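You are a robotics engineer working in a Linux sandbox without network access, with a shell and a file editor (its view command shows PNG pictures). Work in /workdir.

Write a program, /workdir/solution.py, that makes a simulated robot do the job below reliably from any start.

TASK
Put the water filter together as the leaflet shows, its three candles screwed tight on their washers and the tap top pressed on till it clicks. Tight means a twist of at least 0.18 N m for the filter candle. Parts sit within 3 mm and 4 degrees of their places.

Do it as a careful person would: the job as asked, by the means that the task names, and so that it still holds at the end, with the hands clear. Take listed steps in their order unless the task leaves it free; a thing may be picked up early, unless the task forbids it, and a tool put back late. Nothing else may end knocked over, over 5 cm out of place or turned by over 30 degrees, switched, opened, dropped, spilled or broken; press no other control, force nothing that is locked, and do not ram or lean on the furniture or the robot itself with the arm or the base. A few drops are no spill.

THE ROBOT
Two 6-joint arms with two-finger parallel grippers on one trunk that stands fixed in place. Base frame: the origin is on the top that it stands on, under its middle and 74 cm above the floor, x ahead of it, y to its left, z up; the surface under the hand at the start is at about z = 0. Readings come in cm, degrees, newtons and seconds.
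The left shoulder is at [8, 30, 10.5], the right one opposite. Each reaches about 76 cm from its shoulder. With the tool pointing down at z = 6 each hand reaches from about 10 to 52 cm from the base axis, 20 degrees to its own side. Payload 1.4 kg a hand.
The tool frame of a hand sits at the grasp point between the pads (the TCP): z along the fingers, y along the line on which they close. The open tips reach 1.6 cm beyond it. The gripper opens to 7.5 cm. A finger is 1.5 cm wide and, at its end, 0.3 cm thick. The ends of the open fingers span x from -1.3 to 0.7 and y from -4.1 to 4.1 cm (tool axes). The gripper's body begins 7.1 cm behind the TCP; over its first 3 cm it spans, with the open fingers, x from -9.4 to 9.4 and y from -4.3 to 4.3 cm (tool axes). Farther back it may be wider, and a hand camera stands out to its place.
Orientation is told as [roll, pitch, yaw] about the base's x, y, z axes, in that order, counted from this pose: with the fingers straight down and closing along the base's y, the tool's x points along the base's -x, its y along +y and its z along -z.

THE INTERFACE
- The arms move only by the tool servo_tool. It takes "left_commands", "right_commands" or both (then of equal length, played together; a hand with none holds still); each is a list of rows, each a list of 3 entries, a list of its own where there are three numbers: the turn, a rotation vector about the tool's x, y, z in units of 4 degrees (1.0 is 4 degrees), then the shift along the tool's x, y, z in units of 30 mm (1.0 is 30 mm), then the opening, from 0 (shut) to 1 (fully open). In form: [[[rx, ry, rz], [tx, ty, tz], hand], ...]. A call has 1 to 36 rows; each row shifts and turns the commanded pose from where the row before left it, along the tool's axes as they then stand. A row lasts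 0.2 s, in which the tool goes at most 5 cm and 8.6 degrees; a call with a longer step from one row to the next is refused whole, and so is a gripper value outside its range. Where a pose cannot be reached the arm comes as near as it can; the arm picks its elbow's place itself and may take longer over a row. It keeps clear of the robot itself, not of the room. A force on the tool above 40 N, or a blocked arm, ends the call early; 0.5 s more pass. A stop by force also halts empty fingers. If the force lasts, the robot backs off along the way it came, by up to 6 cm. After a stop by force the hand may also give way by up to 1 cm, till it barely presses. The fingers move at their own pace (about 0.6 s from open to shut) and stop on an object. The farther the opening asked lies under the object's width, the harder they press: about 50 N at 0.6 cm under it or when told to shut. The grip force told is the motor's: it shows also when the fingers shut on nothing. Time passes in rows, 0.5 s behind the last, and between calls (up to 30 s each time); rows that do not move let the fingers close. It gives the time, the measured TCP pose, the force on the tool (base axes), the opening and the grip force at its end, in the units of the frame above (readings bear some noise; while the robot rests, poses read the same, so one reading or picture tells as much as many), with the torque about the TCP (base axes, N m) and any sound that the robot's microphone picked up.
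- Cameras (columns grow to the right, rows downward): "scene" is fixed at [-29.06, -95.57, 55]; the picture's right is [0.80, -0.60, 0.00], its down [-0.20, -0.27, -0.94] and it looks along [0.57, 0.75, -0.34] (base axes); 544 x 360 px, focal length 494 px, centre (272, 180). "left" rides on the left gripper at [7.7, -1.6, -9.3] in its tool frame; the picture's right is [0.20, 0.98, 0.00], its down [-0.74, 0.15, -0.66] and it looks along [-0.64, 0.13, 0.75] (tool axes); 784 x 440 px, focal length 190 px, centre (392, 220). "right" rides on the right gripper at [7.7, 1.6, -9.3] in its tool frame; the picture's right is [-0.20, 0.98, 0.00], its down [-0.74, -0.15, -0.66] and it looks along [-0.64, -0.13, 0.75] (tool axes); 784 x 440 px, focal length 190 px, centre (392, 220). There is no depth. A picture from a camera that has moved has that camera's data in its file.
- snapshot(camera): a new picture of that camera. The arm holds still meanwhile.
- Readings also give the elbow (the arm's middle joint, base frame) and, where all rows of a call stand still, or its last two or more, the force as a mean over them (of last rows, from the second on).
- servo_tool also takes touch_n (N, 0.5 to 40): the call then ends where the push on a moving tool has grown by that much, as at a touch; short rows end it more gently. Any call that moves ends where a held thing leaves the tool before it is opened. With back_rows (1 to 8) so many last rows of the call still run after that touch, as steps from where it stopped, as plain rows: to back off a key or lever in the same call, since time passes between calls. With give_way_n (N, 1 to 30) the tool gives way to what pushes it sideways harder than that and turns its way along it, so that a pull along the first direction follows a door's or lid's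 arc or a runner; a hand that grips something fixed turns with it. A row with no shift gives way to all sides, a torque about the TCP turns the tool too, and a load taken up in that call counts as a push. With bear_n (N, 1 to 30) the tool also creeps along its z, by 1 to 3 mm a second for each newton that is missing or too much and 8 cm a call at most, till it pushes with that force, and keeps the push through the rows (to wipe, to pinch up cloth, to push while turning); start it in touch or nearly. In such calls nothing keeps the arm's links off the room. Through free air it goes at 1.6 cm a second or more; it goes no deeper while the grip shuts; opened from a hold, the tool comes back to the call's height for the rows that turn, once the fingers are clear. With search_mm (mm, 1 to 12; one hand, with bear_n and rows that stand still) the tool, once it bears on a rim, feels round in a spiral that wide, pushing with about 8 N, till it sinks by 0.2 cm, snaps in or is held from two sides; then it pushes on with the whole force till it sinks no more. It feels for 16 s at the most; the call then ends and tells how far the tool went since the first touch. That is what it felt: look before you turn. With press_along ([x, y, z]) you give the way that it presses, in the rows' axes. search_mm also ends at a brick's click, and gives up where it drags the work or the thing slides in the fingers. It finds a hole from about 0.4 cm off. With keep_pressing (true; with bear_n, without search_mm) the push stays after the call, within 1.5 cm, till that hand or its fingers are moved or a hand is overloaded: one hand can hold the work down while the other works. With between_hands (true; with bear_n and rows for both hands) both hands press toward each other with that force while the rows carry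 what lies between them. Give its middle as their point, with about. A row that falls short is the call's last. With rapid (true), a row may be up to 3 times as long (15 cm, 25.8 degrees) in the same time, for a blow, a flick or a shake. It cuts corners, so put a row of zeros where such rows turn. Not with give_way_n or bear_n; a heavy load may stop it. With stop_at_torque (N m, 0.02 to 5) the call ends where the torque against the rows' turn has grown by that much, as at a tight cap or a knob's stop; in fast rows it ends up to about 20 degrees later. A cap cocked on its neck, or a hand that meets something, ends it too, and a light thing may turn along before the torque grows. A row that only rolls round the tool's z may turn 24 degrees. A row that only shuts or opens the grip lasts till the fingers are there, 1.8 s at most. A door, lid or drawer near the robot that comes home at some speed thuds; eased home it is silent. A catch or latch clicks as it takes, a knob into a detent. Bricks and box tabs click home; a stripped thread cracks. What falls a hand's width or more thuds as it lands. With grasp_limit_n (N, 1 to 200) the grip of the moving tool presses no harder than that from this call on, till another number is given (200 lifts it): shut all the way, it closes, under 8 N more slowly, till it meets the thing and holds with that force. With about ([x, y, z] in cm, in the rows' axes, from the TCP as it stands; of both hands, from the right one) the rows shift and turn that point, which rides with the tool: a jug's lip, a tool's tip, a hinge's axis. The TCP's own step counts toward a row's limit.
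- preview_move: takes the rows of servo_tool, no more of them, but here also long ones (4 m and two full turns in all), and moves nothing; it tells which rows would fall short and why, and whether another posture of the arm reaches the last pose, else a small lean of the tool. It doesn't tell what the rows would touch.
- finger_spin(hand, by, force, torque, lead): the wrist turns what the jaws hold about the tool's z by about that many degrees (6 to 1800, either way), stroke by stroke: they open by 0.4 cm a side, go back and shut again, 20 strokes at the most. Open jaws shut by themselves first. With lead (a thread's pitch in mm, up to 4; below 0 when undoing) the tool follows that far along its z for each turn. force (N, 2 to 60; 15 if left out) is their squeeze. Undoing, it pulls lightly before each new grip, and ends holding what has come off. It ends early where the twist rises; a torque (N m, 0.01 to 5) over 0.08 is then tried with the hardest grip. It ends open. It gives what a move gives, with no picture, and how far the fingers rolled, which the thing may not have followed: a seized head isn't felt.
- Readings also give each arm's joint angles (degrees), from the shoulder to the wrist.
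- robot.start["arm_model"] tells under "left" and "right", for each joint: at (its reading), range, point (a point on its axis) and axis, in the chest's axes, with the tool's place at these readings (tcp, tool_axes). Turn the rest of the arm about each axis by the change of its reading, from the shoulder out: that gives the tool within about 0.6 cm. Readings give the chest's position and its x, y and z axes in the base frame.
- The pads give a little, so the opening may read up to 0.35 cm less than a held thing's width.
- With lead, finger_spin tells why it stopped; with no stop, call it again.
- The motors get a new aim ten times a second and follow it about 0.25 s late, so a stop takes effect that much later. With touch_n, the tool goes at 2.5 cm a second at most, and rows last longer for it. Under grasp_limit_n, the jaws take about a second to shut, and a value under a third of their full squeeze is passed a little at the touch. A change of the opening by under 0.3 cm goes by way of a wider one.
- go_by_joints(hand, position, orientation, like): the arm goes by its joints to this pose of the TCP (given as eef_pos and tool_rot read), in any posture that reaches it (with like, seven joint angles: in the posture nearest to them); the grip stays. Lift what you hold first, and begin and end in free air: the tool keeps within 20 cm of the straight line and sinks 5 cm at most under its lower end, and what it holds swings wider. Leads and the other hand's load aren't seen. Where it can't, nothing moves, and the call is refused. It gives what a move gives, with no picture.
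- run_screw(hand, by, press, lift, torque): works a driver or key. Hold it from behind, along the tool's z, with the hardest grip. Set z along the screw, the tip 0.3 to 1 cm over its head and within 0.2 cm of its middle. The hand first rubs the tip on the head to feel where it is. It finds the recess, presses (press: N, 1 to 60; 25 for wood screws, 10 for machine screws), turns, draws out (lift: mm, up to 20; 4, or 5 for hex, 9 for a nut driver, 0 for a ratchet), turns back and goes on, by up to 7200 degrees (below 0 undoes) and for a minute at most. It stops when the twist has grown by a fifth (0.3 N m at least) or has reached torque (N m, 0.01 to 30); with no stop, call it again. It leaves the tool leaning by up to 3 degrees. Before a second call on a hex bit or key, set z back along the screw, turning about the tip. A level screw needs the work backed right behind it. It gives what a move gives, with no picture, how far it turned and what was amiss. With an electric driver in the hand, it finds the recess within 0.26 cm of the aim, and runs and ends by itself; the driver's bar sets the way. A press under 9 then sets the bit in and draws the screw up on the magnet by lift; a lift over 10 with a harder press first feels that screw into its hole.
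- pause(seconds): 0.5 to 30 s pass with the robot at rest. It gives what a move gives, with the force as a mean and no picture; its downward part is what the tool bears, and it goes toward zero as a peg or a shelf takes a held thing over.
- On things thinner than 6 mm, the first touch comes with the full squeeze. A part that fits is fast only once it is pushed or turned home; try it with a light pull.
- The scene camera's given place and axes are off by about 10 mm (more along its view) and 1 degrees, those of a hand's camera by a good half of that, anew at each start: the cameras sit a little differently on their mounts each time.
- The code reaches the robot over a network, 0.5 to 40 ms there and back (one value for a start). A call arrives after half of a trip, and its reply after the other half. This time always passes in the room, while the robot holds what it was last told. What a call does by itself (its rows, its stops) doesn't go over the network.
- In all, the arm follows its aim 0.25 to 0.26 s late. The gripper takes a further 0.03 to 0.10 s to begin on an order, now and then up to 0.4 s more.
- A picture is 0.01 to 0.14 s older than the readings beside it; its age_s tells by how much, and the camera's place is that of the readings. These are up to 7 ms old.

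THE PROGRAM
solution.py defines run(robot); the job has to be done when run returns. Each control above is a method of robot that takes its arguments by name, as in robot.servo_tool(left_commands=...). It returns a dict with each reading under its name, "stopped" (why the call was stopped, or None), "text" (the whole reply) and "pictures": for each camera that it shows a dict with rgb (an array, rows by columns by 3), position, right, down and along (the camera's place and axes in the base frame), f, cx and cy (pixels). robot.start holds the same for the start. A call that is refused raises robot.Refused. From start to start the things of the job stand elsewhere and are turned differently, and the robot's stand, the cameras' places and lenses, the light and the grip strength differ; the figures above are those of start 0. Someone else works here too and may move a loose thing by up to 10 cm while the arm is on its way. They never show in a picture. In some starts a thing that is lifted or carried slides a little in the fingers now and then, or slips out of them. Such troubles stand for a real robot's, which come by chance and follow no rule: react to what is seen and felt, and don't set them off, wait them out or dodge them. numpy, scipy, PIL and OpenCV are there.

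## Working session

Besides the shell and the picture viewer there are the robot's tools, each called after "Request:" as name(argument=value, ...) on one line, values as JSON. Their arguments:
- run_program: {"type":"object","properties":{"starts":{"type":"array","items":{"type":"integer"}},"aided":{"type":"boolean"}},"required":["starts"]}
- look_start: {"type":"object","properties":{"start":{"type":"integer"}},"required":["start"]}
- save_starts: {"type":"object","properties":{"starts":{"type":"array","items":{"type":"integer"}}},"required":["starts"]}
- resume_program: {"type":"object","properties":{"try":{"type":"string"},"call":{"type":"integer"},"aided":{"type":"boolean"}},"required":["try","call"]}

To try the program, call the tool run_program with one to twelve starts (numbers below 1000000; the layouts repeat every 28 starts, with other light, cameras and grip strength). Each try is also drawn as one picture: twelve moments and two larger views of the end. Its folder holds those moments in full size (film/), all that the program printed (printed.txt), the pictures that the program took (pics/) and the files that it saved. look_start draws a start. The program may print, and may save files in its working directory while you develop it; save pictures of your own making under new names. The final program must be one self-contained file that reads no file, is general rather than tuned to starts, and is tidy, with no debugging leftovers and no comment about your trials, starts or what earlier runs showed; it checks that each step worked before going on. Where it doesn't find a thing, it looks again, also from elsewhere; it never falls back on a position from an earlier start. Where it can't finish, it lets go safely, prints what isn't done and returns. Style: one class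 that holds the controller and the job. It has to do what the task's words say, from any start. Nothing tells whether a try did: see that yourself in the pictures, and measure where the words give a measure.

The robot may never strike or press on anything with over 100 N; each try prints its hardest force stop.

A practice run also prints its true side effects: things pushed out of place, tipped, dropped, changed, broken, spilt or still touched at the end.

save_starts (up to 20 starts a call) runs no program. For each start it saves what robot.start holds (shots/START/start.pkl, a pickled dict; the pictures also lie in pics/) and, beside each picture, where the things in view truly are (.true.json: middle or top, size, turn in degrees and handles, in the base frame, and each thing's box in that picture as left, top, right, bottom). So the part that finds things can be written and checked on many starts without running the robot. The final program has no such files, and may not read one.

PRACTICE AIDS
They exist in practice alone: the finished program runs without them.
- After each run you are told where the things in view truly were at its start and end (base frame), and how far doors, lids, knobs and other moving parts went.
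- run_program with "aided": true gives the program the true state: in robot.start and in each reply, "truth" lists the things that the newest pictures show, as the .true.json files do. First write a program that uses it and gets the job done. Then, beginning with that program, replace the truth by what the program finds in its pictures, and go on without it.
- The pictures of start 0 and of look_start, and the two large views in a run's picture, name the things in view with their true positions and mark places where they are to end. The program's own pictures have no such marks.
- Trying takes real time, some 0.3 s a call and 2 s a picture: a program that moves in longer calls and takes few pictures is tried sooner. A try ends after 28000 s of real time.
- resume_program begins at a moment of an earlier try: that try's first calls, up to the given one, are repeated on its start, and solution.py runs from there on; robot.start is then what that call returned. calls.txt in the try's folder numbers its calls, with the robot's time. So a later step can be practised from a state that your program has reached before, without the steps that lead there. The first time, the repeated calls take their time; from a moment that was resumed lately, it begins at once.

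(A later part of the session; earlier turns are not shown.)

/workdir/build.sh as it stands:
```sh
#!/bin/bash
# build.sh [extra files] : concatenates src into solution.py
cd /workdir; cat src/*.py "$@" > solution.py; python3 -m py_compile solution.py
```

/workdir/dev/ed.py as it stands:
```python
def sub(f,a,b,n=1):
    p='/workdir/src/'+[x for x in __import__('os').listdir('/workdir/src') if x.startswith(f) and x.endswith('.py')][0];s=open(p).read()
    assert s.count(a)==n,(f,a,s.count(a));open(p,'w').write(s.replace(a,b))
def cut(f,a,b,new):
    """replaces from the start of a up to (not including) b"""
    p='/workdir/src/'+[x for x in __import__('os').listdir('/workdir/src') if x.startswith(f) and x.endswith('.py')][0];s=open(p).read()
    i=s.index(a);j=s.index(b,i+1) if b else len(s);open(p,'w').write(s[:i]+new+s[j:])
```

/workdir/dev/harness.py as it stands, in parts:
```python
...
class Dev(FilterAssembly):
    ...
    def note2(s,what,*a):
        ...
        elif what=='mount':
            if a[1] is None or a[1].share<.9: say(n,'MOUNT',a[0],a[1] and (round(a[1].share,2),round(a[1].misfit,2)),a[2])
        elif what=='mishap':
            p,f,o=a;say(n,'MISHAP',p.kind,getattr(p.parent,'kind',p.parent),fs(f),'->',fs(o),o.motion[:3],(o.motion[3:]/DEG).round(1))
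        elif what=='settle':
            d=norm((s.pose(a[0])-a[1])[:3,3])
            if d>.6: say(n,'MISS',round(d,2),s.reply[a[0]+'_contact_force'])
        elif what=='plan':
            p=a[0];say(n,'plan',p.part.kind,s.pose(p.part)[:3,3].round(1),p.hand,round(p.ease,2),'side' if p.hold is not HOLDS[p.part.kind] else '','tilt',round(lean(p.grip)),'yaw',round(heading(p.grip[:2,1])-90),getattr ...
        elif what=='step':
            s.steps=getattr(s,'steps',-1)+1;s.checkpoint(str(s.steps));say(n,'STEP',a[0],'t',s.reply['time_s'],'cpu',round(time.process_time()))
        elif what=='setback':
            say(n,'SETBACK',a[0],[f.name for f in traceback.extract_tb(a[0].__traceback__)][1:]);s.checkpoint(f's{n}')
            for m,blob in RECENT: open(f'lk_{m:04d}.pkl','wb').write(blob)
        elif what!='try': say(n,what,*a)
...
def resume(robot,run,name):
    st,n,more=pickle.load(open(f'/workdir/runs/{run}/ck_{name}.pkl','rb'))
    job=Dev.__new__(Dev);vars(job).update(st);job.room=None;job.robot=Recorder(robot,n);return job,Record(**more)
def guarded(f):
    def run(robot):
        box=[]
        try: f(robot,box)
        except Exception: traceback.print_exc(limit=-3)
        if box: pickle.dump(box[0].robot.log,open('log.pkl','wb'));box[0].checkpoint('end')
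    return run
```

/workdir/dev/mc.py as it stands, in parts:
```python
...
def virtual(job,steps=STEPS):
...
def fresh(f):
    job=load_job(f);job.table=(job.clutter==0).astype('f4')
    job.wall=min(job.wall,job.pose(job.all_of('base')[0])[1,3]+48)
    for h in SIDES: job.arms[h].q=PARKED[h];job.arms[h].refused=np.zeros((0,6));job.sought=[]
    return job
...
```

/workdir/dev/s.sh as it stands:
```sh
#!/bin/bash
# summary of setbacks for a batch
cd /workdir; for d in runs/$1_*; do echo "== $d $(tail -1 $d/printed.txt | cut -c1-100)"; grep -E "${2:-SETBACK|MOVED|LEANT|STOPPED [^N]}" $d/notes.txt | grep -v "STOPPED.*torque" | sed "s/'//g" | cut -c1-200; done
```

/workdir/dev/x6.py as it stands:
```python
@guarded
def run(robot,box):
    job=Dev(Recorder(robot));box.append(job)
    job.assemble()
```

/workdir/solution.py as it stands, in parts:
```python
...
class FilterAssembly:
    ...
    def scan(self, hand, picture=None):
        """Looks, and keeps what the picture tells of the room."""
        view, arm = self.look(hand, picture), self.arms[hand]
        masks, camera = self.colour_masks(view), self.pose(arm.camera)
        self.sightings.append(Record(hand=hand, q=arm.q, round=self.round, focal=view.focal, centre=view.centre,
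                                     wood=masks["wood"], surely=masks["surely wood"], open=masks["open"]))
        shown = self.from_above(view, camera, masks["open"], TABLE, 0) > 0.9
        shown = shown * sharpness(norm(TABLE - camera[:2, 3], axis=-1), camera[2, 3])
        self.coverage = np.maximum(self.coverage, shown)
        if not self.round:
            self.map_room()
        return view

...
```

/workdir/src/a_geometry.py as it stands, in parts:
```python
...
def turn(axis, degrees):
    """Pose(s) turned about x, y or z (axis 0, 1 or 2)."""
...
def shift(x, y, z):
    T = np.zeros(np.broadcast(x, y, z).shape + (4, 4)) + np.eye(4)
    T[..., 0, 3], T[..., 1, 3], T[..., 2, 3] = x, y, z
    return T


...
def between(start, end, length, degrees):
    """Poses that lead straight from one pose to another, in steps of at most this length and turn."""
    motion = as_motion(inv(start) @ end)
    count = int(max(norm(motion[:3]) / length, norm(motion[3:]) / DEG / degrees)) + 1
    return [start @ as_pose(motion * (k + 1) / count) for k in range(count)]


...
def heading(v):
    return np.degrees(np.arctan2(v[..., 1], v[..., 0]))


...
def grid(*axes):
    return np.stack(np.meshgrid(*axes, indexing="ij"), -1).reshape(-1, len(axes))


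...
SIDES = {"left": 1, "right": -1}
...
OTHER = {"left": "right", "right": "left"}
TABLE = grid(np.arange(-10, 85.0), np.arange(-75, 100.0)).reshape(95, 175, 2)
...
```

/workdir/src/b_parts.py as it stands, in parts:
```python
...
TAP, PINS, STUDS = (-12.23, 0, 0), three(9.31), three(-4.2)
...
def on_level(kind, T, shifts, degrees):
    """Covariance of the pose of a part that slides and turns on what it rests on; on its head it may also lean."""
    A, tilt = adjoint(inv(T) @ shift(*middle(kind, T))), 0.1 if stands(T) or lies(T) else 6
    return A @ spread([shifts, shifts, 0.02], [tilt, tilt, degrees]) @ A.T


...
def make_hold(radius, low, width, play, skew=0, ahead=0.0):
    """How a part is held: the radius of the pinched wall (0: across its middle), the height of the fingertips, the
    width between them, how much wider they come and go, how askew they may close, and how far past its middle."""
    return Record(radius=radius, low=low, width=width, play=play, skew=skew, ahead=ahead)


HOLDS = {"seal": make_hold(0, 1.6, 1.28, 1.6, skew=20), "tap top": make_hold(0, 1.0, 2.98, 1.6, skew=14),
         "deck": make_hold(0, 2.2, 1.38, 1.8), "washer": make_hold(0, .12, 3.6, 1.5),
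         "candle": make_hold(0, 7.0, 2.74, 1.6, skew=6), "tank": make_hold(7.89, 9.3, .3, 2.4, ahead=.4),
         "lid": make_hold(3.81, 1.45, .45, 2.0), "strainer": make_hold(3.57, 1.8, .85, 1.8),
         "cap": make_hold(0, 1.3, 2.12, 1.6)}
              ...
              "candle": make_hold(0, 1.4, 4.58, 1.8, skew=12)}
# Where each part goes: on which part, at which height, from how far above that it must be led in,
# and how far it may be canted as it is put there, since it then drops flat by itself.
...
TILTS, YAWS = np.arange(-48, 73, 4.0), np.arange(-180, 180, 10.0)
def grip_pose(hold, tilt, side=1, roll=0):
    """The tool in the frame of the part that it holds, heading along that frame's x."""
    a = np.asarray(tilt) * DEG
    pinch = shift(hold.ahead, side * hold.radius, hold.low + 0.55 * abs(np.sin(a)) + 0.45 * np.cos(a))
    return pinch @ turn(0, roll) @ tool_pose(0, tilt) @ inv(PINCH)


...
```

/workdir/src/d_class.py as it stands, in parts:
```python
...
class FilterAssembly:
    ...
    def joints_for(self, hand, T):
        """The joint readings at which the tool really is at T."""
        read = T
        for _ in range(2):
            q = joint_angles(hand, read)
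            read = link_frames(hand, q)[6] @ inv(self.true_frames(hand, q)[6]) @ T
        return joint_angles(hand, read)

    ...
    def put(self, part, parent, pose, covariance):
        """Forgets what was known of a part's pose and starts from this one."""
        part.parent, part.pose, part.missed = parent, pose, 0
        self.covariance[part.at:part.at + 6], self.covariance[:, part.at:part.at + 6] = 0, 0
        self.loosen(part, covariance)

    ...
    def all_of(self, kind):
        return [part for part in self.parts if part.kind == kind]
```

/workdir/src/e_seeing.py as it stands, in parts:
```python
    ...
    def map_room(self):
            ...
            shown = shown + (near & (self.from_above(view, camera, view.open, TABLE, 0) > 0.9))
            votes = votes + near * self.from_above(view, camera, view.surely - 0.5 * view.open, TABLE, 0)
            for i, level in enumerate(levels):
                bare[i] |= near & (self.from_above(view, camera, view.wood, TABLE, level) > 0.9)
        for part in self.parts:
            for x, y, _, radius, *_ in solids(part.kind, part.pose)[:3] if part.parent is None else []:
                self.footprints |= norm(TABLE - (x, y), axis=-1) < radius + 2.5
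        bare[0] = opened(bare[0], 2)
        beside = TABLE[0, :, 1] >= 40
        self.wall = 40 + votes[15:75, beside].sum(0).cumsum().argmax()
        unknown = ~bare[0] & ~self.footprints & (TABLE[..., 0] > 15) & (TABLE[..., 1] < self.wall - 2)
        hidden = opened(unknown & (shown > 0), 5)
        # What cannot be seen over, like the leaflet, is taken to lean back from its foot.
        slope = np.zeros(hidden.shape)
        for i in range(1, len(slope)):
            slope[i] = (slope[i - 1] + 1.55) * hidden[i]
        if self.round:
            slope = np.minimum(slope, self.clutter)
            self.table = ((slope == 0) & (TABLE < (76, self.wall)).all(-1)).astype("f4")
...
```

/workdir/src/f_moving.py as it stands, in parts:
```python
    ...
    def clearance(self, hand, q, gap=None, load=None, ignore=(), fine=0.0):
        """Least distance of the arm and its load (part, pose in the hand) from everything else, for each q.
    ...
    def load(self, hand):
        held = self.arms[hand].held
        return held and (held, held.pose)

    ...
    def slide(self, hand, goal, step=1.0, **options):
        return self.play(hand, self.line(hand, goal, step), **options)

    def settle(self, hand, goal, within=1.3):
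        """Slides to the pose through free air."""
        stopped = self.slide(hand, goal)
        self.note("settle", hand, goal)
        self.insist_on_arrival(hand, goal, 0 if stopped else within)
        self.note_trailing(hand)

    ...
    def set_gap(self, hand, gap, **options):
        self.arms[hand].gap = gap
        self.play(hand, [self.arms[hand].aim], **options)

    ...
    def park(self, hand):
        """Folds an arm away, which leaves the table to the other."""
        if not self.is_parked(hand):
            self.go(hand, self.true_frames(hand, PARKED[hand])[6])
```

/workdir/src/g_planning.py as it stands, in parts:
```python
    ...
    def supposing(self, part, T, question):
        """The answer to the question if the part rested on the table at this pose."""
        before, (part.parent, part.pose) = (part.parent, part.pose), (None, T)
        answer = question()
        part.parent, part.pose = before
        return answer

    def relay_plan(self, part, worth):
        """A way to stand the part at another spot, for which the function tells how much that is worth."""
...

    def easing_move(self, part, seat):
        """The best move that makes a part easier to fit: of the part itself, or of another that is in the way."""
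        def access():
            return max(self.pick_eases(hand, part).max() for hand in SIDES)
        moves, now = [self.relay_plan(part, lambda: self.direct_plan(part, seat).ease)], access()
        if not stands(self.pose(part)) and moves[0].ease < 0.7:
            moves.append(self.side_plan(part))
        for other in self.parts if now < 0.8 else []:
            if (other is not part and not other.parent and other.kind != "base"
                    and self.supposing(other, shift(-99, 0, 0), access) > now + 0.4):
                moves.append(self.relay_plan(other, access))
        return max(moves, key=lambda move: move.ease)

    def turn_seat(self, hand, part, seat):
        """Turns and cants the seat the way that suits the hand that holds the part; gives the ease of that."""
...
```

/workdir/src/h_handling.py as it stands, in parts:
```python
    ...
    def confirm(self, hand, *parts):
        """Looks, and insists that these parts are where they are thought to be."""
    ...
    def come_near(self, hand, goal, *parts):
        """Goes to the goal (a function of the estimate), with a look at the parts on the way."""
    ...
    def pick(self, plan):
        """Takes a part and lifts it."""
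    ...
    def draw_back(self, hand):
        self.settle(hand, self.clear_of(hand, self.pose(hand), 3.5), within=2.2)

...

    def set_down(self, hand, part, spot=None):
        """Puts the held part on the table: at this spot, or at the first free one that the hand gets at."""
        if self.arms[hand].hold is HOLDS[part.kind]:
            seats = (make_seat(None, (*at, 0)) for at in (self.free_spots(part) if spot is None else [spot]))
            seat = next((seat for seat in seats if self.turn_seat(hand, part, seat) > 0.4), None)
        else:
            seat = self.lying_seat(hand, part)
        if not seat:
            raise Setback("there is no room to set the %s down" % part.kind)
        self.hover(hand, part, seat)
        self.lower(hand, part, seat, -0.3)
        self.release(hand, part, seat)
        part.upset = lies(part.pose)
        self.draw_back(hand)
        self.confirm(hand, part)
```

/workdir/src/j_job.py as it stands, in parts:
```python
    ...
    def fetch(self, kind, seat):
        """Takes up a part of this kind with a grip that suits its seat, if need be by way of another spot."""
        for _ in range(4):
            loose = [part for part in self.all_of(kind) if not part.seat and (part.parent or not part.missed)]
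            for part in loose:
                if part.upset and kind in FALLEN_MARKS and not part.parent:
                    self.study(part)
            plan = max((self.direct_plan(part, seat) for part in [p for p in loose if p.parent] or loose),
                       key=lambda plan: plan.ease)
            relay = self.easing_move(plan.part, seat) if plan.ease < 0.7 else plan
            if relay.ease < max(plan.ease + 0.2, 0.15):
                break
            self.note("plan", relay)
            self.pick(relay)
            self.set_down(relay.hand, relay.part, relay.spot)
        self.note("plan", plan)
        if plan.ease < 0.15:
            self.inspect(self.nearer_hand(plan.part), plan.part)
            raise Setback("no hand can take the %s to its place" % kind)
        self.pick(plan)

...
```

```bash
cd /workdir/dev; cat > _e.py <<'EOF'
from ed import *
sub('e_','''        beside = TABLE[0, :, 1] >= 40
        self.wall = 40 + votes[15:75, beside].sum(0).cumsum().argmax()
''','''        if not self.round:
            self.wall = 40 + votes[15:75, TABLE[0, :, 1] >= 40].sum(0).cumsum().argmax()
''')
sub('b_','''# Where each part goes:''','''# How the filter is held by its tap, with or without the tap top, in order to be slid along the table.
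TAP_HOLD = make_hold(0, 6.4, 2.98, 1.6)
# Where each part goes:''')
sub('g_','''    def easing_move(self, part, seat):''','''    def drag_plan(self, worth):
        """A way to slide the filter a little, to a pose of which the function tells how much it is worth."""
        base, (tilts, yaws) = self.all_of("base")[0], grid(TILTS[TILTS >= 0], YAWS).T
        grips = shift(*TAP) @ turn(2, yaws) @ grip_pose(TAP_HOLD, tilts)
        eases = {hand: self.ease(hand, None, TAP_HOLD, base.pose @ grips, [0, 4]) for hand in SIDES}
        hand, plans = max(SIDES, key=lambda hand: eases[hand].max()), [Record(ease=-9)]
        grip, riders = grips[eases[hand].argmax()], [part for part in self.parts if part.parent]
        for x, y, yaw in grid([0, -3.4, 3.4], [0, -3.4, 3.4], [0, 24, -24]):
            goal = shift(x, y, 0) @ base.pose @ turn(2, yaw)
            q = self.joints_for(hand, np.array(between(base.pose @ grip, goal @ grip, 1, 5)))
            if self.clearance(hand, q, load=(base, inv(grip)), ignore=riders).min() > 0.4:
                ease = min(eases[hand].max(), self.supposing(base, goal, worth), 1.2) - np.hypot(x, y) / 50
                plans.append(Record(hand=hand, part=base, ease=ease, grip=grip, goal=goal))
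        return max(plans, key=lambda plan: plan.ease)

    def easing_move(self, part, seat):''')
sub('g_','''                moves.append(self.relay_plan(other, access))
        return''','''                moves.append(self.relay_plan(other, access))
        if max(now, *(move.ease for move in moves)) < 0.2:
            moves.append(self.drag_plan(access))
        return''')
sub('h_','''    def set_down(self, hand, part, spot=None):''','''    def drag(self, plan):
        """Slides the filter along the table by its tap."""
        hand, base, gap = plan.hand, plan.part, TAP_HOLD.width + TAP_HOLD.play
        self.park(OTHER[hand])
        self.arms[hand].gap = gap
        self.come_near(hand, lambda: shift(0, 0, 4) @ base.pose @ plan.grip, base)
        self.settle(hand, base.pose @ plan.grip)
        self.set_gap(hand, 0)
        self.slide(hand, plan.goal @ plan.grip, 0.4)
        self.set_gap(hand, gap)
        self.put(base, None, plan.goal, on_level("base", plan.goal, 0.7, 5))
        self.draw_back(hand)
        self.confirm(hand, base)

    def set_down(self, hand, part, spot=None):''')
sub('j_','''            self.pick(relay)
            self.set_down(relay.hand, relay.part, relay.spot)
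''','''            if relay.part.kind == "base":
                self.drag(relay)
            else:
                self.pick(relay)
                self.set_down(relay.hand, relay.part, relay.spot)
''')
EOF
python3 _e.py; cd ..
python3 - <<'EOF'
s=open('dev/harness.py').read()
s=s.replace("'side' if p.hold is not HOLDS[p.part.kind] else ''","('DRAG',p.goal[:2,3],heading(p.goal[:2,0])) if p.part.kind=='base' else 'side' if p.hold is not HOLDS[p.part.kind] else ''")
s=s.replace("job=Dev.__new__(Dev);vars(job).update(st);job.room=None;","job=Dev.__new__(Dev);vars(job).update(st);job.room=None\n    f=f'/workdir/runs/{run}/sightings.pkl'\n    job.sightings=[Record(**{k:np.unpackbits(v).reshape(440,784).astype('f4') if k in('wood','surely','open') else v for k,v in d.items()}) for d in pickle.load(open(f,'rb'))][:len(job.sightings)]\n    ")
s=s.replace("        if box: pickle.dump(box[0].robot.log","        if box: pickle.dump([{k:np.packbits(v>0) if k in('wood','surely','open') else v for k,v in vars(x).items()} for x in box[0].sightings],open('sightings.pkl','wb'))\n        if box: pickle.dump(box[0].robot.log")
open('dev/harness.py','w').write(s)
EOF
grep -n "def resume" -A7 dev/harness.py | cut -c1-200; ./build.sh dev/harness.py dev/x6.py; python3 dev/mc.py base 1 74
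cat > dev/t42.py <<'EOF'
from mc import *
job=fresh('runs/038_start619/ck_s28.pkl');print(virtual(job));b=job.all_of('base')[0];print(b.pose)
EOF
python3 dev/t42.py
```

```text
107:def resume(robot,run,name):
108-    st,n,more=pickle.load(open(f'/workdir/runs/{run}/ck_{name}.pkl','rb'))
109-    job=Dev.__new__(Dev);vars(job).update(st);job.room=None
110-    f=f'/workdir/runs/{run}/sightings.pkl'
111-    job.sightings=[Record(**{k:np.unpackbits(v).reshape(440,784).astype('f4') if k in('wood','surely','open') else v for k,v in d.items()}) for d in pickle.load(open(f,'rb'))][:len(job.sightings)]
112-    job.robot=Recorder(robot,n);return job,Record(**more)
113-def guarded(f):
114-    def run(robot):
74 037_start606 [44. 22.] seal(-0.8):mv base 0.9 | 8s
0 of 1
(['seal(-0.8):mv base 1.2', 'washer(0.3):mv candle 0.9'], True)
[[ 0.99  0.16  0.   30.29]
 [-0.16  0.99 -0.    8.53]
 [-0.    0.    1.    0.01]
 [ 0.    0.    0.    1.  ]]
```

Request:
run_program(starts=[619,611,622,623,624,625,626,627,628,629,630,631], aided=true)

```text
start 619: the program ran to its end; ended at 864 s after 545 calls; force stops 0; side effects: none; picture: runs/039_start619/film.png
truly, at the start (base frame, cm): water filter base middle [39.1, 12.3, 8.8], turned -88.0 degrees; tap seal middle [18.5, 5.9, 1.3], turned 77.0 degrees; candle deck middle [29.5, 44.6, 2.1], turned -114.0 degrees; sealing washer middle [19.9, 17.1, 0.4], turned -174.0 degrees; sealing washer middle [30.1, -13.9, 0.4], turned -74.0 degrees; sealing washer middle [31.2, -4.8, 0.4], turned -76.0 degrees; upper tank middle [60.8, 35.2, 5.6], turned 74.0 degrees; filter lid middle [18.0, -12.9, 1.4], turned 90.0 degrees; strainer cup middle [49.1, -4.2, 1.4], turned -11.0 degrees; filler cap middle [50.8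, -16.7, 1.5], turned -82.0 degrees; tap top middle [13.0, 1.1, 1.6], turned 110.0 degrees; filter candle middle [11.6, 14.9, 4.2], turned -104.0 degrees; filter candle middle [31.3, 26.9, 4.2], turned -102.0 degrees; filter candle middle [19.0, 25.4, 4.2], turned -122.0 degrees; idli mould middle [46.5, -32.3, 2.1], turned -110.0 degrees; idli mould middle [30.0, -33.3, 2.1], turned -55.0 degrees
truly, at the end (base frame, cm): water filter base middle [38.9, 12.7, 8.8], turned -89.0 degrees; candle deck middle [40.3, 12.0, 17.4], turned 150.0 degrees; upper tank middle [40.8, 12.7, 22.0], turned 37.0 degrees; filter lid middle [40.8, 12.6, 28.3], turned 141.0 degrees; strainer cup middle [40.9, 12.7, 29.3], turned -51.0 degrees; filler cap middle [41.0, 12.7, 31.5], turned -77.0 degrees; tap top middle [28.5, 12.6, 8.7], turned 170.0 degrees; filter candle middle [42.8, 16.4, 21.4], turned -117.0 degrees; filter candle middle [42.8, 9.1, 21.4], turned -115.0 degrees; filter candle middle [36.5, 12.7, 21.4], turned -160.0 degrees; idli mould middle [27.9, -49.0, 2.1], turned -90.0 degrees; idli mould middle [30.0, -33.3, 2.1], turned -55.0 degrees; steamer hood middle [51.0, -50.0, 8.8], turned -90.0 degrees; idli mould middle [46.5, -32.3, 2.1], turned -110.0 degrees; steamer dish middle [37.5, -66.0, 7.9], turned -90.0 degrees
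The water filter is put together.

start 611: the program ran to its end; ended at 852 s after 565 calls; force stops 0; side effects: none; picture: runs/039_start611/film.png
truly, at the start (base frame, cm): water filter base middle [39.7, 15.0, 8.8], turned -90.0 degrees; tap seal middle [54.6, 5.5, 1.3], turned 156.0 degrees; candle deck middle [32.9, 44.5, 2.1], turned -90.0 degrees; sealing washer middle [17.2, 3.9, 0.4], turned 138.0 degrees; sealing washer middle [19.9, 19.2, 0.4], turned 51.0 degrees; sealing washer middle [30.0, -2.2, 0.4], turned -5.0 degrees; upper tank middle [53.6, 37.5, 5.6], turned -97.0 degrees; filter lid middle [31.8, -15.4, 1.4], turned -90.0 degrees; strainer cup middle [50.2, -3.2, 1.4], turned -90.0 degrees; filler cap middle [50.5, -14.4, 1.5], turned -93.0 degrees; tap top middle [11.7, -13.0, 1.6], turned 151.0 degrees; filter candle middle [14.7, 41.3, 4.2], turned 88.0 degrees; filter candle middle [32.2, 30.3, 4.2], turned 161.0 degrees; filter candle middle [60.6, 23.3, 4.2], turned -109.0 degrees; idli mould middle [46.5, -32.3, 2.1], turned -110.0 degrees; idli mould middle [30.0, -33.3, 2.1], turned -55.0 degrees
truly, at the end (base frame, cm): water filter base middle [38.9, 16.4, 8.8], turned -101.0 degrees; candle deck middle [41.5, 15.9, 17.4], turned -101.0 degrees; upper tank middle [40.7, 16.0, 22.0], turned -125.0 degrees; filter lid middle [40.7, 16.0, 28.3], turned -60.0 degrees; strainer cup middle [40.6, 16.0, 29.3], turned -116.0 degrees; filler cap middle [40.6, 16.0, 31.5], turned -73.0 degrees; tap top middle [28.7, 18.3, 8.7], turned -129.0 degrees; filter candle middle [36.5, 16.9, 21.4], turned -57.0 degrees; filter candle middle [43.4, 19.2, 21.4], turned -128.0 degrees; idli mould middle [30.0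, -33.3, 2.1], turned -55.0 degrees; post knob middle [23.0, -62.0, 1.1], turned -90.0 degrees; steamer hood middle [51.0, -50.0, 8.8], turned -90.0 degrees; steamer dish middle [37.5, -66.0, 7.9], turned -90.0 degrees; idli mould middle [46.5, -32.3, 2.1], turned -110.0 degrees; peg block middle [23.2, -71.0, 0.8], turned -90.0 degrees
The water filter is put together.

start 622: the program ran to its end; ended at 956 s after 622 calls; force stops 0; side effects: none; picture: runs/039_start622/film.png
truly, at the start (base frame, cm): water filter base middle [39.7, 5.0, 8.8], turned -90.0 degrees; candle deck middle [26.0, 34.8, 2.1], turned 169.0 degrees; sealing washer middle [33.0, -12.3, 0.4], turned -128.0 degrees; upper tank middle [51.5, 27.9, 5.6], turned 43.0 degrees; filter lid middle [30.5, -25.5, 1.4], turned -90.0 degrees; strainer cup middle [49.4, -10.1, 1.4], turned 6.0 degrees; filler cap middle [47.3, -26.5, 1.5], turned 116.0 degrees; tap top middle [17.8, -16.5, 1.6], turned 34.0 degrees; filter candle middle [29.5, 19.1, 4.2], turned 61.0 degrees; filter candle middle [17.0, 8.7, 4.2], turned -106.0 degrees; filter candle middle [18.2, 17.1, 4.2], turned -61.0 degrees; idli mould middle [46.5, -42.3, 2.1], turned -110.0 degrees; idli mould middle [30.0, -43.3, 2.1], turned -55.0 degrees; water filter leaflet middle [66.4, -13.4, 13.3], turned -90.0 degrees; steamer hood middle [51.0, -60.0, 8.8], turned -90.0 degrees; idli mould middle [27.9, -59.0, 2.1], turned -90.0 degrees
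truly, at the end (base frame, cm): water filter base middle [40.3, 7.0, 8.8], turned -105.0 degrees; candle deck middle [41.9, 7.4, 17.4], turned 14.0 degrees; upper tank middle [42.1, 6.5, 22.0], turned 9.0 degrees; filter lid middle [42.2, 6.5, 28.3], turned -62.0 degrees; strainer cup middle [42.2, 6.5, 29.3], turned -25.0 degrees; filler cap middle [42.2, 6.4, 31.5], turned -169.0 degrees; tap top middle [30.3, 9.7, 8.7], turned 73.0 degrees; filter candle middle [43.1, 2.5, 21.4], turned 2.0 degrees; filter candle middle [45.1, 9.5, 21.4], turned -50.0 degrees; filter candle middle [38.1, 7.7, 21.4], turned -30.0 degrees; idli mould middle [30.0, -43.3, 2.1], turned -55.0 degrees; idli mould middle [27.9, -59.0, 2.1], turned -90.0 degrees; idli mould middle [46.5, -42.3, 2.1], turned -110.0 degrees; steamer hood middle [51.0, -60.0, 8.8], turned -90.0 degrees; post knob middle [23.0, -72.0, 1.1], turned -90.0 degrees
The water filter is put together.

start 623: the program ran to its end; ended at 837 s after 375 calls; force stops 0; side effects: none; picture: runs/039_start623/film.png
truly, at the start (base frame, cm): water filter base middle [39.7, 5.0, 8.8], turned -90.0 degrees; tap seal middle [54.2, -5.7, 1.3], turned -69.0 degrees; candle deck middle [32.3, 35.9, 2.1], turned -96.0 degrees; sealing washer middle [34.6, 19.6, 0.4], turned 80.0 degrees; sealing washer middle [29.5, -12.0, 0.4], turned 99.0 degrees; sealing washer middle [14.4, -13.5, 0.4], turned 125.0 degrees; upper tank middle [53.0, 24.7, 5.6], turned -5.0 degrees; filter lid middle [30.5, -25.5, 1.4], turned -90.0 degrees; strainer cup middle [40.9, -9.8, 1.4], turned -88.0 degrees; filler cap middle [47.5, -25.4, 1.5], turned -62.0 degrees; tap top middle [54.8, 11.4, 1.6], turned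 -179.0 degrees; filter candle middle [18.2, 6.2, 4.2], turned 41.0 degrees; filter candle middle [25.1, 20.9, 4.2], turned -149.0 degrees; filter candle middle [9.9, 1.1, 4.2], turned 124.0 degrees; idli mould middle [46.5, -42.3, 2.1], turned -110.0 degrees; idli mould middle [30.0, -43.3, 2.1], turned -55.0 degrees
truly, at the end (base frame, cm): water filter base middle [39.7, 5.0, 8.8], turned -90.0 degrees; tap seal middle [29.3, 5.0, 8.1], turned -23.0 degrees; candle deck middle [32.3, 35.9, 2.1], turned -96.0 degrees; sealing washer middle [34.6, 19.6, 0.4], turned 80.0 degrees; sealing washer middle [29.5, -12.0, 0.4], turned 99.0 degrees; sealing washer middle [14.4, -13.5, 0.4], turned 125.0 degrees; upper tank middle [56.7, 26.8, 5.6], turned 5.0 degrees; filter lid middle [30.5, -25.5, 1.4], turned -90.0 degrees; strainer cup middle [40.9, -9.8, 1.4], turned -88.0 degrees; filler cap middle [47.5, -25.4, 1.5], turned -62.0 degrees; tap top middle [54.8, 11.4, 1.6], turned -179.0 degrees; filter candle middle [18.2, 6.2, 4.2], turned 41.0 degrees; filter candle middle [25.1, 20.9, 4.2], turned -149.0 degrees; filter candle middle [9.9, 1.1, 4.2], turned 124.0 degrees; idli mould middle [30.0, -43.3, 2.1], turned -55.0 degrees; idli mould middle [27.9, -59.0, 2.1], turned -90.0 degrees
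Traceback (most recent call last):
  File "solution.py", line 2042, in persist
    return step(*arguments)
  File "solution.py", line 1985, in place
    self.fetch(kind, seat)
    ~~~~~~~~~~^^^^^^^^^^^^
  File "solution.py", line 1962, in fetch
    plan = max((self.direct_plan(part, seat) for part in [p for p in loose if p.parent] or loose),
ValueError: max() iterable argument is empty

start 624: the program ran to its end; ended at 996 s after 615 calls; force stops 0; side effects: none; picture: runs/039_start624/film.png
truly, at the start (base frame, cm): water filter base middle [40.0, 2.8, 8.8], turned -90.0 degrees; tap seal middle [8.8, 1.5, 1.3], turned -38.0 degrees; candle deck middle [32.9, 34.5, 2.1], turned -90.0 degrees; sealing washer middle [7.9, -10.1, 0.4], turned 63.0 degrees; sealing washer middle [21.9, -8.3, 0.4], turned -8.0 degrees; sealing washer middle [8.9, 6.7, 0.4], turned -134.0 degrees; upper tank middle [55.6, 29.2, 5.6], turned -71.0 degrees; filter lid middle [30.5, -25.5, 1.4], turned -90.0 degrees; strainer cup middle [49.7, -12.8, 1.4], turned -89.0 degrees; filler cap middle [48.5, -26.8, 1.5], turned -72.0 degrees; tap top middle [8.4, -3.7, 1.6], turned 149.0 degrees; filter candle middle [22.8, 16.6, 4.2], turned -4.0 degrees; filter candle middle [15.5, 23.0, 4.2], turned -152.0 degrees; filter candle middle [18.5, -0.4, 4.2], turned 62.0 degrees; idli mould middle [46.5, -42.3, 2.1], turned -110.0 degrees; idli mould middle [30.0, -43.3, 2.1], turned -55.0 degrees
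truly, at the end (base frame, cm): water filter base middle [39.9, 3.0, 8.8], turned -92.0 degrees; candle deck middle [42.6, 2.9, 17.4], turned -93.0 degrees; sealing washer middle [43.6, -0.7, 16.8], turned -36.0 degrees; upper tank middle [41.7, 2.9, 22.0], turned -89.0 degrees; filter lid middle [41.8, 3.0, 28.3], turned -64.0 degrees; strainer cup middle [41.8, 3.0, 29.3], turned -40.0 degrees; filler cap middle [41.8, 3.0, 31.5], turned -30.0 degrees; tap top middle [29.5, 3.4, 8.7], turned 37.0 degrees; filter candle middle [44.0, 6.5, 21.4], turned -20.0 degrees; filter candle middle [37.5, 3.1, 21.4], turned 130.0 degrees; filter candle middle [43.6, -0.8, 21.4], turned 77.0 degrees; idli mould middle [30.0, -43.3, 2.1], turned -55.0 degrees; idli mould middle [27.9, -59.0, 2.1], turned -90.0 degrees; idli mould middle [46.5, -42.3, 2.1], turned -110.0 degrees; steamer hood middle [51.0, -60.0, 8.8], turned -90.0 degrees; post knob middle [23.0, -72.0, 1.1], turned -90.0 degrees
The water filter is put together.

start 625: the program ran to its end; ended at 909 s after 577 calls; force stops 0; side effects: none; picture: runs/039_start625/film.png
truly, at the start (base frame, cm): water filter base middle [40.8, 2.8, 8.8], turned -94.0 degrees; tap seal middle [24.8, -0.5, 1.3], turned 14.0 degrees; candle deck middle [25.9, 34.6, 2.1], turned -165.0 degrees; sealing washer middle [35.9, -15.1, 0.4], turned 28.0 degrees; sealing washer middle [20.1, 1.2, 0.4], turned 178.0 degrees; sealing washer middle [22.6, -7.8, 0.4], turned -140.0 degrees; upper tank middle [56.5, 29.5, 5.6], turned -162.0 degrees; filter lid middle [21.7, -24.0, 1.4], turned -94.0 degrees; strainer cup middle [50.0, -14.7, 1.4], turned -94.0 degrees; filler cap middle [46.7, -25.3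, 1.5], turned 176.0 degrees; tap top middle [12.8, 0.4, 1.6], turned 59.0 degrees; filter candle middle [24.4, 18.4, 4.2], turned -80.0 degrees; filter candle middle [41.6, 21.5, 4.2], turned -97.0 degrees; filter candle middle [15.8, 15.6, 4.2], turned -49.0 degrees; idli mould middle [46.5, -42.3, 2.1], turned -110.0 degrees; idli mould middle [30.0, -43.3, 2.1], turned -55.0 degrees
truly, at the end (base frame, cm): water filter base middle [41.0, 3.9, 8.8], turned -103.0 degrees; candle deck middle [42.2, 2.9, 17.4], turned 136.0 degrees; sealing washer middle [38.7, 4.6, 16.8], turned -20.0 degrees; upper tank middle [42.8, 3.5, 22.0], turned 168.0 degrees; filter lid middle [42.9, 3.6, 28.3], turned -49.0 degrees; strainer cup middle [43.0, 3.6, 29.3], turned -77.0 degrees; filler cap middle [42.9, 3.7, 31.5], turned -179.0 degrees; tap top middle [30.9, 6.3, 8.7], turned 149.0 degrees; filter candle middle [38.7, 4.5, 21.4], turned -146.0 degrees; filter candle middle [45.7, 6.6, 21.4], turned -137.0 degrees; filter candle middle [43.9, -0.5, 21.4], turned -114.0 degrees; idli mould middle [30.0, -43.3, 2.1], turned -55.0 degrees; idli mould middle [27.9, -59.0, 2.1], turned -90.0 degrees; idli mould middle [46.5, -42.3, 2.1], turned -110.0 degrees; steamer hood middle [51.0, -60.0, 8.8], turned -90.0 degrees; post knob middle [23.0, -72.0, 1.1], turned -90.0 degrees
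The water filter is put together.

start 626: the program ran to its end; ended at 876 s after 561 calls; force stops 0; side effects: none; picture: runs/039_start626/film.png
truly, at the start (base frame, cm): water filter base middle [39.7, 0.0, 8.8], turned -90.0 degrees; tap seal middle [54.1, -2.8, 1.3], turned 34.0 degrees; candle deck middle [34.4, 30.2, 2.1], turned -94.0 degrees; sealing washer middle [14.7, -16.2, 0.4], turned 106.0 degrees; sealing washer middle [10.9, 4.4, 0.4], turned 38.0 degrees; sealing washer middle [22.9, -8.2, 0.4], turned 80.0 degrees; upper tank middle [65.2, 14.5, 5.6], turned -9.0 degrees; filter lid middle [31.3, -30.5, 1.4], turned -90.0 degrees; strainer cup middle [47.4, -17.8, 1.4], turned -57.0 degrees; filler cap middle [48.1, -30.8, 1.5], turned -104.0 degrees; tap top middle [37.9, -17.5, 1.6], turned -79.0 degrees; filter candle middle [21.1, 5.8, 4.2], turned -50.0 degrees; filter candle middle [44.8, 15.6, 4.2], turned 166.0 degrees; filter candle middle [25.3, 14.0, 4.2], turned -65.0 degrees; idli mould middle [46.5, -47.3, 2.1], turned -110.0 degrees; idli mould middle [30.0, -48.3, 2.1], turned -55.0 degrees
truly, at the end (base frame, cm): water filter base middle [40.4, 2.0, 8.8], turned -107.0 degrees; candle deck middle [43.0, 1.3, 17.4], turned -107.0 degrees; upper tank middle [42.2, 1.4, 22.0], turned -28.0 degrees; filter lid middle [42.2, 1.4, 28.3], turned -67.0 degrees; strainer cup middle [42.2, 1.4, 29.3], turned -86.0 degrees; filler cap middle [42.1, 1.3, 31.5], turned -61.0 degrees; filter candle middle [38.1, 2.8, 21.4], turned -20.0 degrees; filter candle middle [43.1, -2.6, 21.4], turned 112.0 degrees; filter candle middle [45.2, 4.4, 21.4], turned -45.0 degrees; idli mould middle [30.0, -48.3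, 2.1], turned -55.0 degrees; idli mould middle [27.9, -64.0, 2.1], turned -90.0 degrees; idli mould middle [46.5, -47.3, 2.1], turned -110.0 degrees
The water filter is put together.

start 627: the program ran to its end; ended at 107 s after 53 calls; force stops 0; side effects: none; picture: runs/039_start627/film.png
truly, at the start (base frame, cm): water filter base middle [39.7, 0.0, 8.8], turned -90.0 degrees; tap seal middle [54.3, -5.6, 1.3], turned -13.0 degrees; candle deck middle [24.1, 29.1, 2.1], turned 168.0 degrees; sealing washer middle [20.2, -15.1, 0.4], turned 93.0 degrees; sealing washer middle [42.4, -15.6, 0.4], turned -150.0 degrees; sealing washer middle [15.5, -25.6, 0.4], turned 11.0 degrees; upper tank middle [53.6, 24.3, 5.6], turned -179.0 degrees; filter lid middle [32.4, -29.0, 1.4], turned -96.0 degrees; strainer cup middle [51.3, -17.7, 1.4], turned -88.0 degrees; filler cap middle [49.4, -30.2, 1.5], turned -122.0 degrees; tap top middle [18.9, -6.7, 1.6], turned -58.0 degrees; filter candle middle [39.4, 18.7, 4.2], turned 165.0 degrees; filter candle middle [21.7, 1.3, 4.2], turned 166.0 degrees; filter candle middle [27.7, -15.8, 4.2], turned -4.0 degrees; idli mould middle [46.5, -47.3, 2.1], turned -110.0 degrees; idli mould middle [30.0, -48.3, 2.1], turned -55.0 degrees
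truly, at the end (base frame, cm): water filter base middle [39.7, 0.0, 8.8], turned -90.0 degrees; tap seal middle [54.3, -5.6, 1.3], turned -13.0 degrees; candle deck middle [24.1, 29.1, 2.1], turned 168.0 degrees; sealing washer middle [20.2, -15.1, 0.4], turned 93.0 degrees; sealing washer middle [42.4, -15.6, 0.4], turned -150.0 degrees; sealing washer middle [15.5, -25.6, 0.4], turned 11.0 degrees; upper tank middle [53.5, 24.7, 5.6], turned -179.0 degrees; filter lid middle [32.4, -29.0, 1.4], turned -96.0 degrees; strainer cup middle [51.3, -17.7, 1.4], turned -88.0 degrees; filler cap middle [49.4, -30.2, 1.5], turned -122.0 degrees; tap top middle [18.9, -6.7, 1.6], turned -58.0 degrees; filter candle middle [39.4, 18.7, 4.2], turned 165.0 degrees; filter candle middle [21.7, 1.3, 4.2], turned 166.0 degrees; filter candle middle [27.7, -15.8, 4.2], turned -4.0 degrees; idli mould middle [30.0, -48.3, 2.1], turned -55.0 degrees; idli mould middle [27.9, -64.0, 2.1], turned -90.0 degrees
Not fitted: seal, tap top, deck, washer, washer, washer, candle, candle, candle, tank, lid, strainer, cap (no free path for the left hand).

start 628: the program ran to its end; ended at 957 s after 603 calls; force stops 0; side effects: none; picture: runs/039_start628/film.png
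truly, at the start (base frame, cm): water filter base middle [41.8, 4.8, 8.8], turned -94.0 degrees; tap seal middle [11.2, -3.1, 1.3], turned 118.0 degrees; candle deck middle [32.6, 33.3, 2.1], turned -86.0 degrees; sealing washer middle [16.0, 25.3, 0.4], turned -86.0 degrees; sealing washer middle [40.9, -11.5, 0.4], turned 49.0 degrees; sealing washer middle [10.3, -14.4, 0.4], turned 96.0 degrees; upper tank middle [55.3, 28.8, 5.6], turned 166.0 degrees; filter lid middle [30.5, -25.5, 1.4], turned -90.0 degrees; strainer cup middle [50.0, -10.9, 1.4], turned -91.0 degrees; filler cap middle [48.3, -23.7, 1.5], turned -7.0 degrees; filter candle middle [22.8, -7.6, 4.2], turned -50.0 degrees; filter candle middle [16.0, 17.9, 4.2], turned 155.0 degrees; filter candle middle [20.2, 5.2, 4.2], turned -4.0 degrees; idli mould middle [46.5, -42.3, 2.1], turned -110.0 degrees; idli mould middle [30.0, -43.3, 2.1], turned -55.0 degrees; water filter leaflet middle [66.9, -15.0, 13.3], turned -90.0 degrees
truly, at the end (base frame, cm): water filter base middle [41.4, 6.2, 8.8], turned -107.0 degrees; candle deck middle [43.9, 5.4, 17.4], turned -108.0 degrees; upper tank middle [43.2, 5.7, 22.0], turned 131.0 degrees; filter lid middle [43.2, 5.7, 28.3], turned -61.0 degrees; strainer cup middle [43.2, 5.6, 29.3], turned -135.0 degrees; filler cap middle [43.2, 5.7, 31.5], turned 60.0 degrees; tap top middle [31.4, 9.3, 8.7], turned 103.0 degrees; filter candle middle [39.1, 7.0, 21.4], turned -31.0 degrees; filter candle middle [44.0, 1.6, 21.4], turned 82.0 degrees; filter candle middle [46.2, 8.5, 21.4], turned 4.0 degrees; idli mould middle [30.0, -43.3, 2.1], turned -55.0 degrees; idli mould middle [27.9, -59.0, 2.1], turned -90.0 degrees; steamer hood middle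 [51.0, -60.0, 8.8], turned -90.0 degrees; idli mould middle [46.5, -42.3, 2.1], turned -110.0 degrees
The water filter is put together.

start 629: the program ran to its end; ended at 856 s after 553 calls; force stops 0; side effects: none; picture: runs/039_start629/film.png
truly, at the start (base frame, cm): water filter base middle [39.7, 15.0, 8.8], turned -90.0 degrees; tap seal middle [30.1, 2.1, 1.3], turned -171.0 degrees; candle deck middle [26.0, 46.5, 2.1], turned -129.0 degrees; sealing washer middle [23.7, 6.6, 0.4], turned 71.0 degrees; sealing washer middle [34.8, 2.0, 0.4], turned -172.0 degrees; sealing washer middle [32.4, -9.5, 0.4], turned -85.0 degrees; upper tank middle [57.2, 40.2, 5.6], turned 168.0 degrees; filter lid middle [16.5, -12.3, 1.4], turned 97.0 degrees; strainer cup middle [49.5, -1.3, 1.4], turned -71.0 degrees; filler cap middle [44.2, -16.0, 1.5], turned -77.0 degrees; tap top middle [16.0, 2.9, 1.6], turned -49.0 degrees; filter candle middle [16.6, 23.4, 4.2], turned 87.0 degrees; filter candle middle [29.8, 28.6, 4.2], turned -92.0 degrees; filter candle middle [12.4, 13.0, 4.2], turned 60.0 degrees; idli mould middle [46.5, -32.3, 2.1], turned -110.0 degrees; idli mould middle [30.0, -33.3, 2.1], turned -55.0 degrees
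truly, at the end (base frame, cm): water filter base middle [39.2, 15.8, 8.8], turned -99.0 degrees; candle deck middle [40.5, 14.9, 17.4], turned 141.0 degrees; upper tank middle [41.1, 15.6, 22.0], turned 137.0 degrees; filter lid middle [41.1, 15.6, 28.3], turned 135.0 degrees; strainer cup middle [41.2, 15.6, 29.3], turned -112.0 degrees; filler cap middle [41.1, 15.6, 31.5], turned -51.0 degrees; tap top middle [29.0, 17.4, 8.7], turned -18.0 degrees; idli mould middle [30.0, -33.3, 2.1], turned -55.0 degrees; steamer hood middle [51.0, -50.0, 8.8], turned -90.0 degrees; steamer dish middle [37.5, -66.0, 7.9], turned -90.0 degrees; idli mould middle [46.5, -32.3, 2.1], turned -110.0 degrees; peg block middle [23.2, -71.0, 0.8], turned -90.0 degrees
The water filter is put together.

start 630: the program ran to its end; ended at 966 s after 600 calls; force stops 0; side effects: none; picture: runs/039_start630/film.png
truly, at the start (base frame, cm): water filter base middle [40.7, 5.6, 8.8], turned -90.0 degrees; tap seal middle [22.9, -3.1, 1.3], turned 59.0 degrees; candle deck middle [34.7, 36.6, 2.1], turned 6.0 degrees; sealing washer middle [19.4, 12.7, 0.4], turned -138.0 degrees; sealing washer middle [35.1, -8.6, 0.4], turned -86.0 degrees; sealing washer middle [21.0, 3.1, 0.4], turned 159.0 degrees; upper tank middle [63.5, 26.8, 5.6], turned -21.0 degrees; filter lid middle [20.3, -16.7, 1.4], turned 11.0 degrees; strainer cup middle [48.0, -10.3, 1.4], turned 19.0 degrees; filler cap middle [51.1, -22.3, 1.5], turned -1.0 degrees; tap top middle [36.1, -17.1, 1.6], turned 67.0 degrees; filter candle middle [16.0, 33.0, 4.2], turned -21.0 degrees; filter candle middle [8.0, 16.0, 4.2], turned -41.0 degrees; filter candle middle [22.6, 21.4, 4.2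], turned -66.0 degrees; idli mould middle [46.5, -37.3, 2.1], turned -110.0 degrees; idli mould middle [30.0, -38.3, 2.1], turned -55.0 degrees
truly, at the end (base frame, cm): water filter base middle [40.6, 8.1, 8.8], turned -109.0 degrees; candle deck middle [43.2, 7.3, 17.4], turned -109.0 degrees; upper tank middle [42.4, 7.5, 22.0], turned -52.0 degrees; filter lid middle [42.4, 7.5, 28.3], turned 43.0 degrees; strainer cup middle [42.4, 7.5, 29.3], turned -9.0 degrees; filler cap middle [42.4, 7.5, 31.5], turned 65.0 degrees; tap top middle [30.8, 11.4, 8.7], turned 83.0 degrees; filter candle middle [38.4, 8.9, 21.4], turned -117.0 degrees; filter candle middle [43.2, 3.4, 21.4], turned -155.0 degrees; idli mould middle [30.0, -38.3, 2.1], turned -55.0 degrees; idli mould middle [27.9, -54.0, 2.1], turned -90.0 degrees; steamer hood middle [51.0, -55.0, 8.8], turned -90.0 degrees; post knob middle [23.0, -67.0, 1.1], turned -90.0 degrees; idli mould middle [46.5, -37.3, 2.1], turned -110.0 degrees
The water filter is put together.

start 631: the program ran to its end; ended at 899 s after 586 calls; force stops 0; side effects: none; picture: runs/039_start631/film.png
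truly, at the start (base frame, cm): water filter base middle [39.7, 5.0, 8.8], turned -90.0 degrees; tap seal middle [14.6, -2.9, 1.3], turned -162.0 degrees; candle deck middle [33.8, 34.2, 2.1], turned -89.0 degrees; sealing washer middle [36.6, -9.6, 0.4], turned 50.0 degrees; sealing washer middle [13.1, -10.0, 0.4], turned 88.0 degrees; sealing washer middle [27.5, -8.9, 0.4], turned -63.0 degrees; upper tank middle [62.3, 24.4, 5.6], turned -88.0 degrees; filter lid middle [30.5, -25.5, 1.4], turned -90.0 degrees; strainer cup middle [49.1, -12.8, 1.4], turned 88.0 degrees; filler cap middle [48.9, -24.3, 1.5], turned -82.0 degrees; tap top middle [20.8, -5.6, 1.6], turned -61.0 degrees; filter candle middle [19.3, 32.9, 4.2], turned 63.0 degrees; filter candle middle [30.7, 19.2, 4.2], turned 110.0 degrees; filter candle middle [16.7, 8.0, 4.2], turned 66.0 degrees; idli mould middle [46.5, -42.3, 2.1], turned -110.0 degrees; idli mould middle [30.0, -43.3, 2.1], turned -55.0 degrees
truly, at the end (base frame, cm): water filter base middle [39.6, 5.3, 8.8], turned -93.0 degrees; candle deck middle [42.3, 5.2, 17.4], turned -93.0 degrees; upper tank middle [41.5, 5.1, 22.0], turned -109.0 degrees; filter lid middle [41.5, 5.1, 28.3], turned -63.0 degrees; strainer cup middle [41.5, 5.1, 29.3], turned 112.0 degrees; filler cap middle [41.5, 5.1, 31.5], turned -13.0 degrees; tap top middle [29.3, 5.8, 8.7], turned -38.0 degrees; filter candle middle [37.3, 5.5, 21.4], turned -13.0 degrees; filter candle middle [43.8, 8.7, 21.4], turned 120.0 degrees; idli mould middle [30.0, -43.3, 2.1], turned -55.0 degrees; idli mould middle [27.9, -59.0, 2.1], turned -90.0 degrees; idli mould middle [46.5, -42.3, 2.1], turned -110.0 degrees; steamer hood middle [51.0, -60.0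, 8.8], turned -90.0 degrees
The water filter is put together.
```

```bash
cd /workdir; dev/s.sh 039 | cut -c1-170
```

```text
== runs/039_start611 The water filter is put together.
== runs/039_start619 The water filter is put together.
== runs/039_start622 The water filter is put together.
526 SETBACK the strainer is not where it was [place, hover, come_near, confirm]
532 SETBACK the strainer is not where it was [place, insert, line_up, confirm]
538 SETBACK the strainer is not where it was [place, insert, line_up, confirm]
561 SETBACK the strainer is not where it was [place, insert, line_up, confirm]
595 SETBACK the cap needs another grip [place]
== runs/039_start623 ValueError: max() iterable argument is empty
70 servo_tool HEARD thud, thud STOPPED stopped in row 20 (right hand): the held thing left the tool; the commanded pose is now the measured one
70 SETBACK the seal has slipped out of the fingers [place, hover, come_near, go, play]
84 SETBACK the seal is not where it was [place, fetch, study]
97 SETBACK the seal is not where it was [place, fetch, study]
129 SETBACK no free path for the left hand [place, fetch, set_down, hover, come_near, go]
131 SETBACK no free path for the left hand [place, set_down, hover, come_near, go]
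133 SETBACK no free path for the left hand [place, set_down, hover, come_near, go]
261 MOVED tap seal [23.9, -5.8, 0.7] [29.7, -6.8, 0.7] 170.0 -11.0 90 ([23.94, -4.97, 6.3], [21.28, -42.52, 35.04])
262 SETBACK the seal is not where it was [place, fetch, pick, come_near, confirm]
341 SETBACK no free path for the left hand [place, fetch, study, inspect, go]
347 SETBACK the tap top is not where it was [place, fetch, study]
== runs/039_start624 The water filter is put together.
490 servo_tool HEARD None STOPPED stopped in row 10 (left hand): the held thing left the tool; the commanded pose is now the measured one
490 SETBACK the tank has slipped out of the fingers [place, hover, come_near, go, play]
560 SETBACK the strainer needs another grip [place]
== runs/039_start625 The water filter is put together.
111 SETBACK the washer is not where it was [place, fetch, pick, come_near, confirm]
545 servo_tool HEARD None STOPPED stopped in row 12 (right hand): the held thing left the tool; the commanded pose is now the measured one
545 SETBACK the cap has slipped out of the fingers [place, set_down, hover, come_near, go, play]
== runs/039_start626 The water filter is put together.
94 SETBACK the washer is not where it was [place, fetch, pick, come_near, confirm]
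== runs/039_start627 Not fitted: seal, tap top, deck, washer, washer, washer, candle, candle, candle, tank, lid, strainer
18 SETBACK no free path for the left hand [place, fetch, study, park, go]
25 SETBACK no free path for the left hand [place, fetch, study, inspect, go]
29 SETBACK no free path for the left hand [place, fetch, study, inspect, go]
31 SETBACK no free path for the left hand [place, fetch, study, inspect, go]
35 SETBACK no free path for the left hand [place, fetch, study, inspect, go]
37 SETBACK no free path for the left hand [place, fetch, study, inspect, go]
41 SETBACK no free path for the left hand [place, fetch, study, inspect, go]
45 SETBACK no free path for the left hand [place, fetch, study, inspect, go]
49 SETBACK no free path for the left hand [place, fetch, study, inspect, go]
51 SETBACK no free path for the left hand [place, fetch, study, inspect, go]
== runs/039_start628 The water filter is put together.
537 SETBACK no free path for the left hand [place, hover, come_near, go]
== runs/039_start629 The water filter is put together.
488 MOVED filter lid [16.5, -12.3, 1.4] [19.3, -6.3, 1.4] 97.0 95.0 0 ([19.64, -11.31, 7.19], [21.37, -42.8, 35.82])
489 SETBACK the lid is not where it was [place, fetch, pick, come_near, confirm]
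490 MOVED filter lid [19.7, -5.4, 1.4] [20.4, -4.0, 1.4] 95.0 95.0 0 ([18.69, -8.67, 9.64], [21.37, -42.8, 35.82])
== runs/039_start630 The water filter is put together.
512 MOVED filter lid [20.3, -16.7, 1.4] [27.2, -15.7, 1.4] 11.0 13.0 0 ([16.03, -17.82, 7.58], [21.42, -42.9, 35.64])
513 SETBACK the lid is not where it was [place, fetch, pick, come_near, confirm]
514 MOVED filter lid [27.5, -15.7, 1.4] [29.9, -15.4, 1.4] 13.0 13.0 0 ([15.64, -15.04, 10.01], [21.42, -42.9, 35.64])
== runs/039_start631 The water filter is put together.
556 SETBACK the cap needs another grip [place]
```

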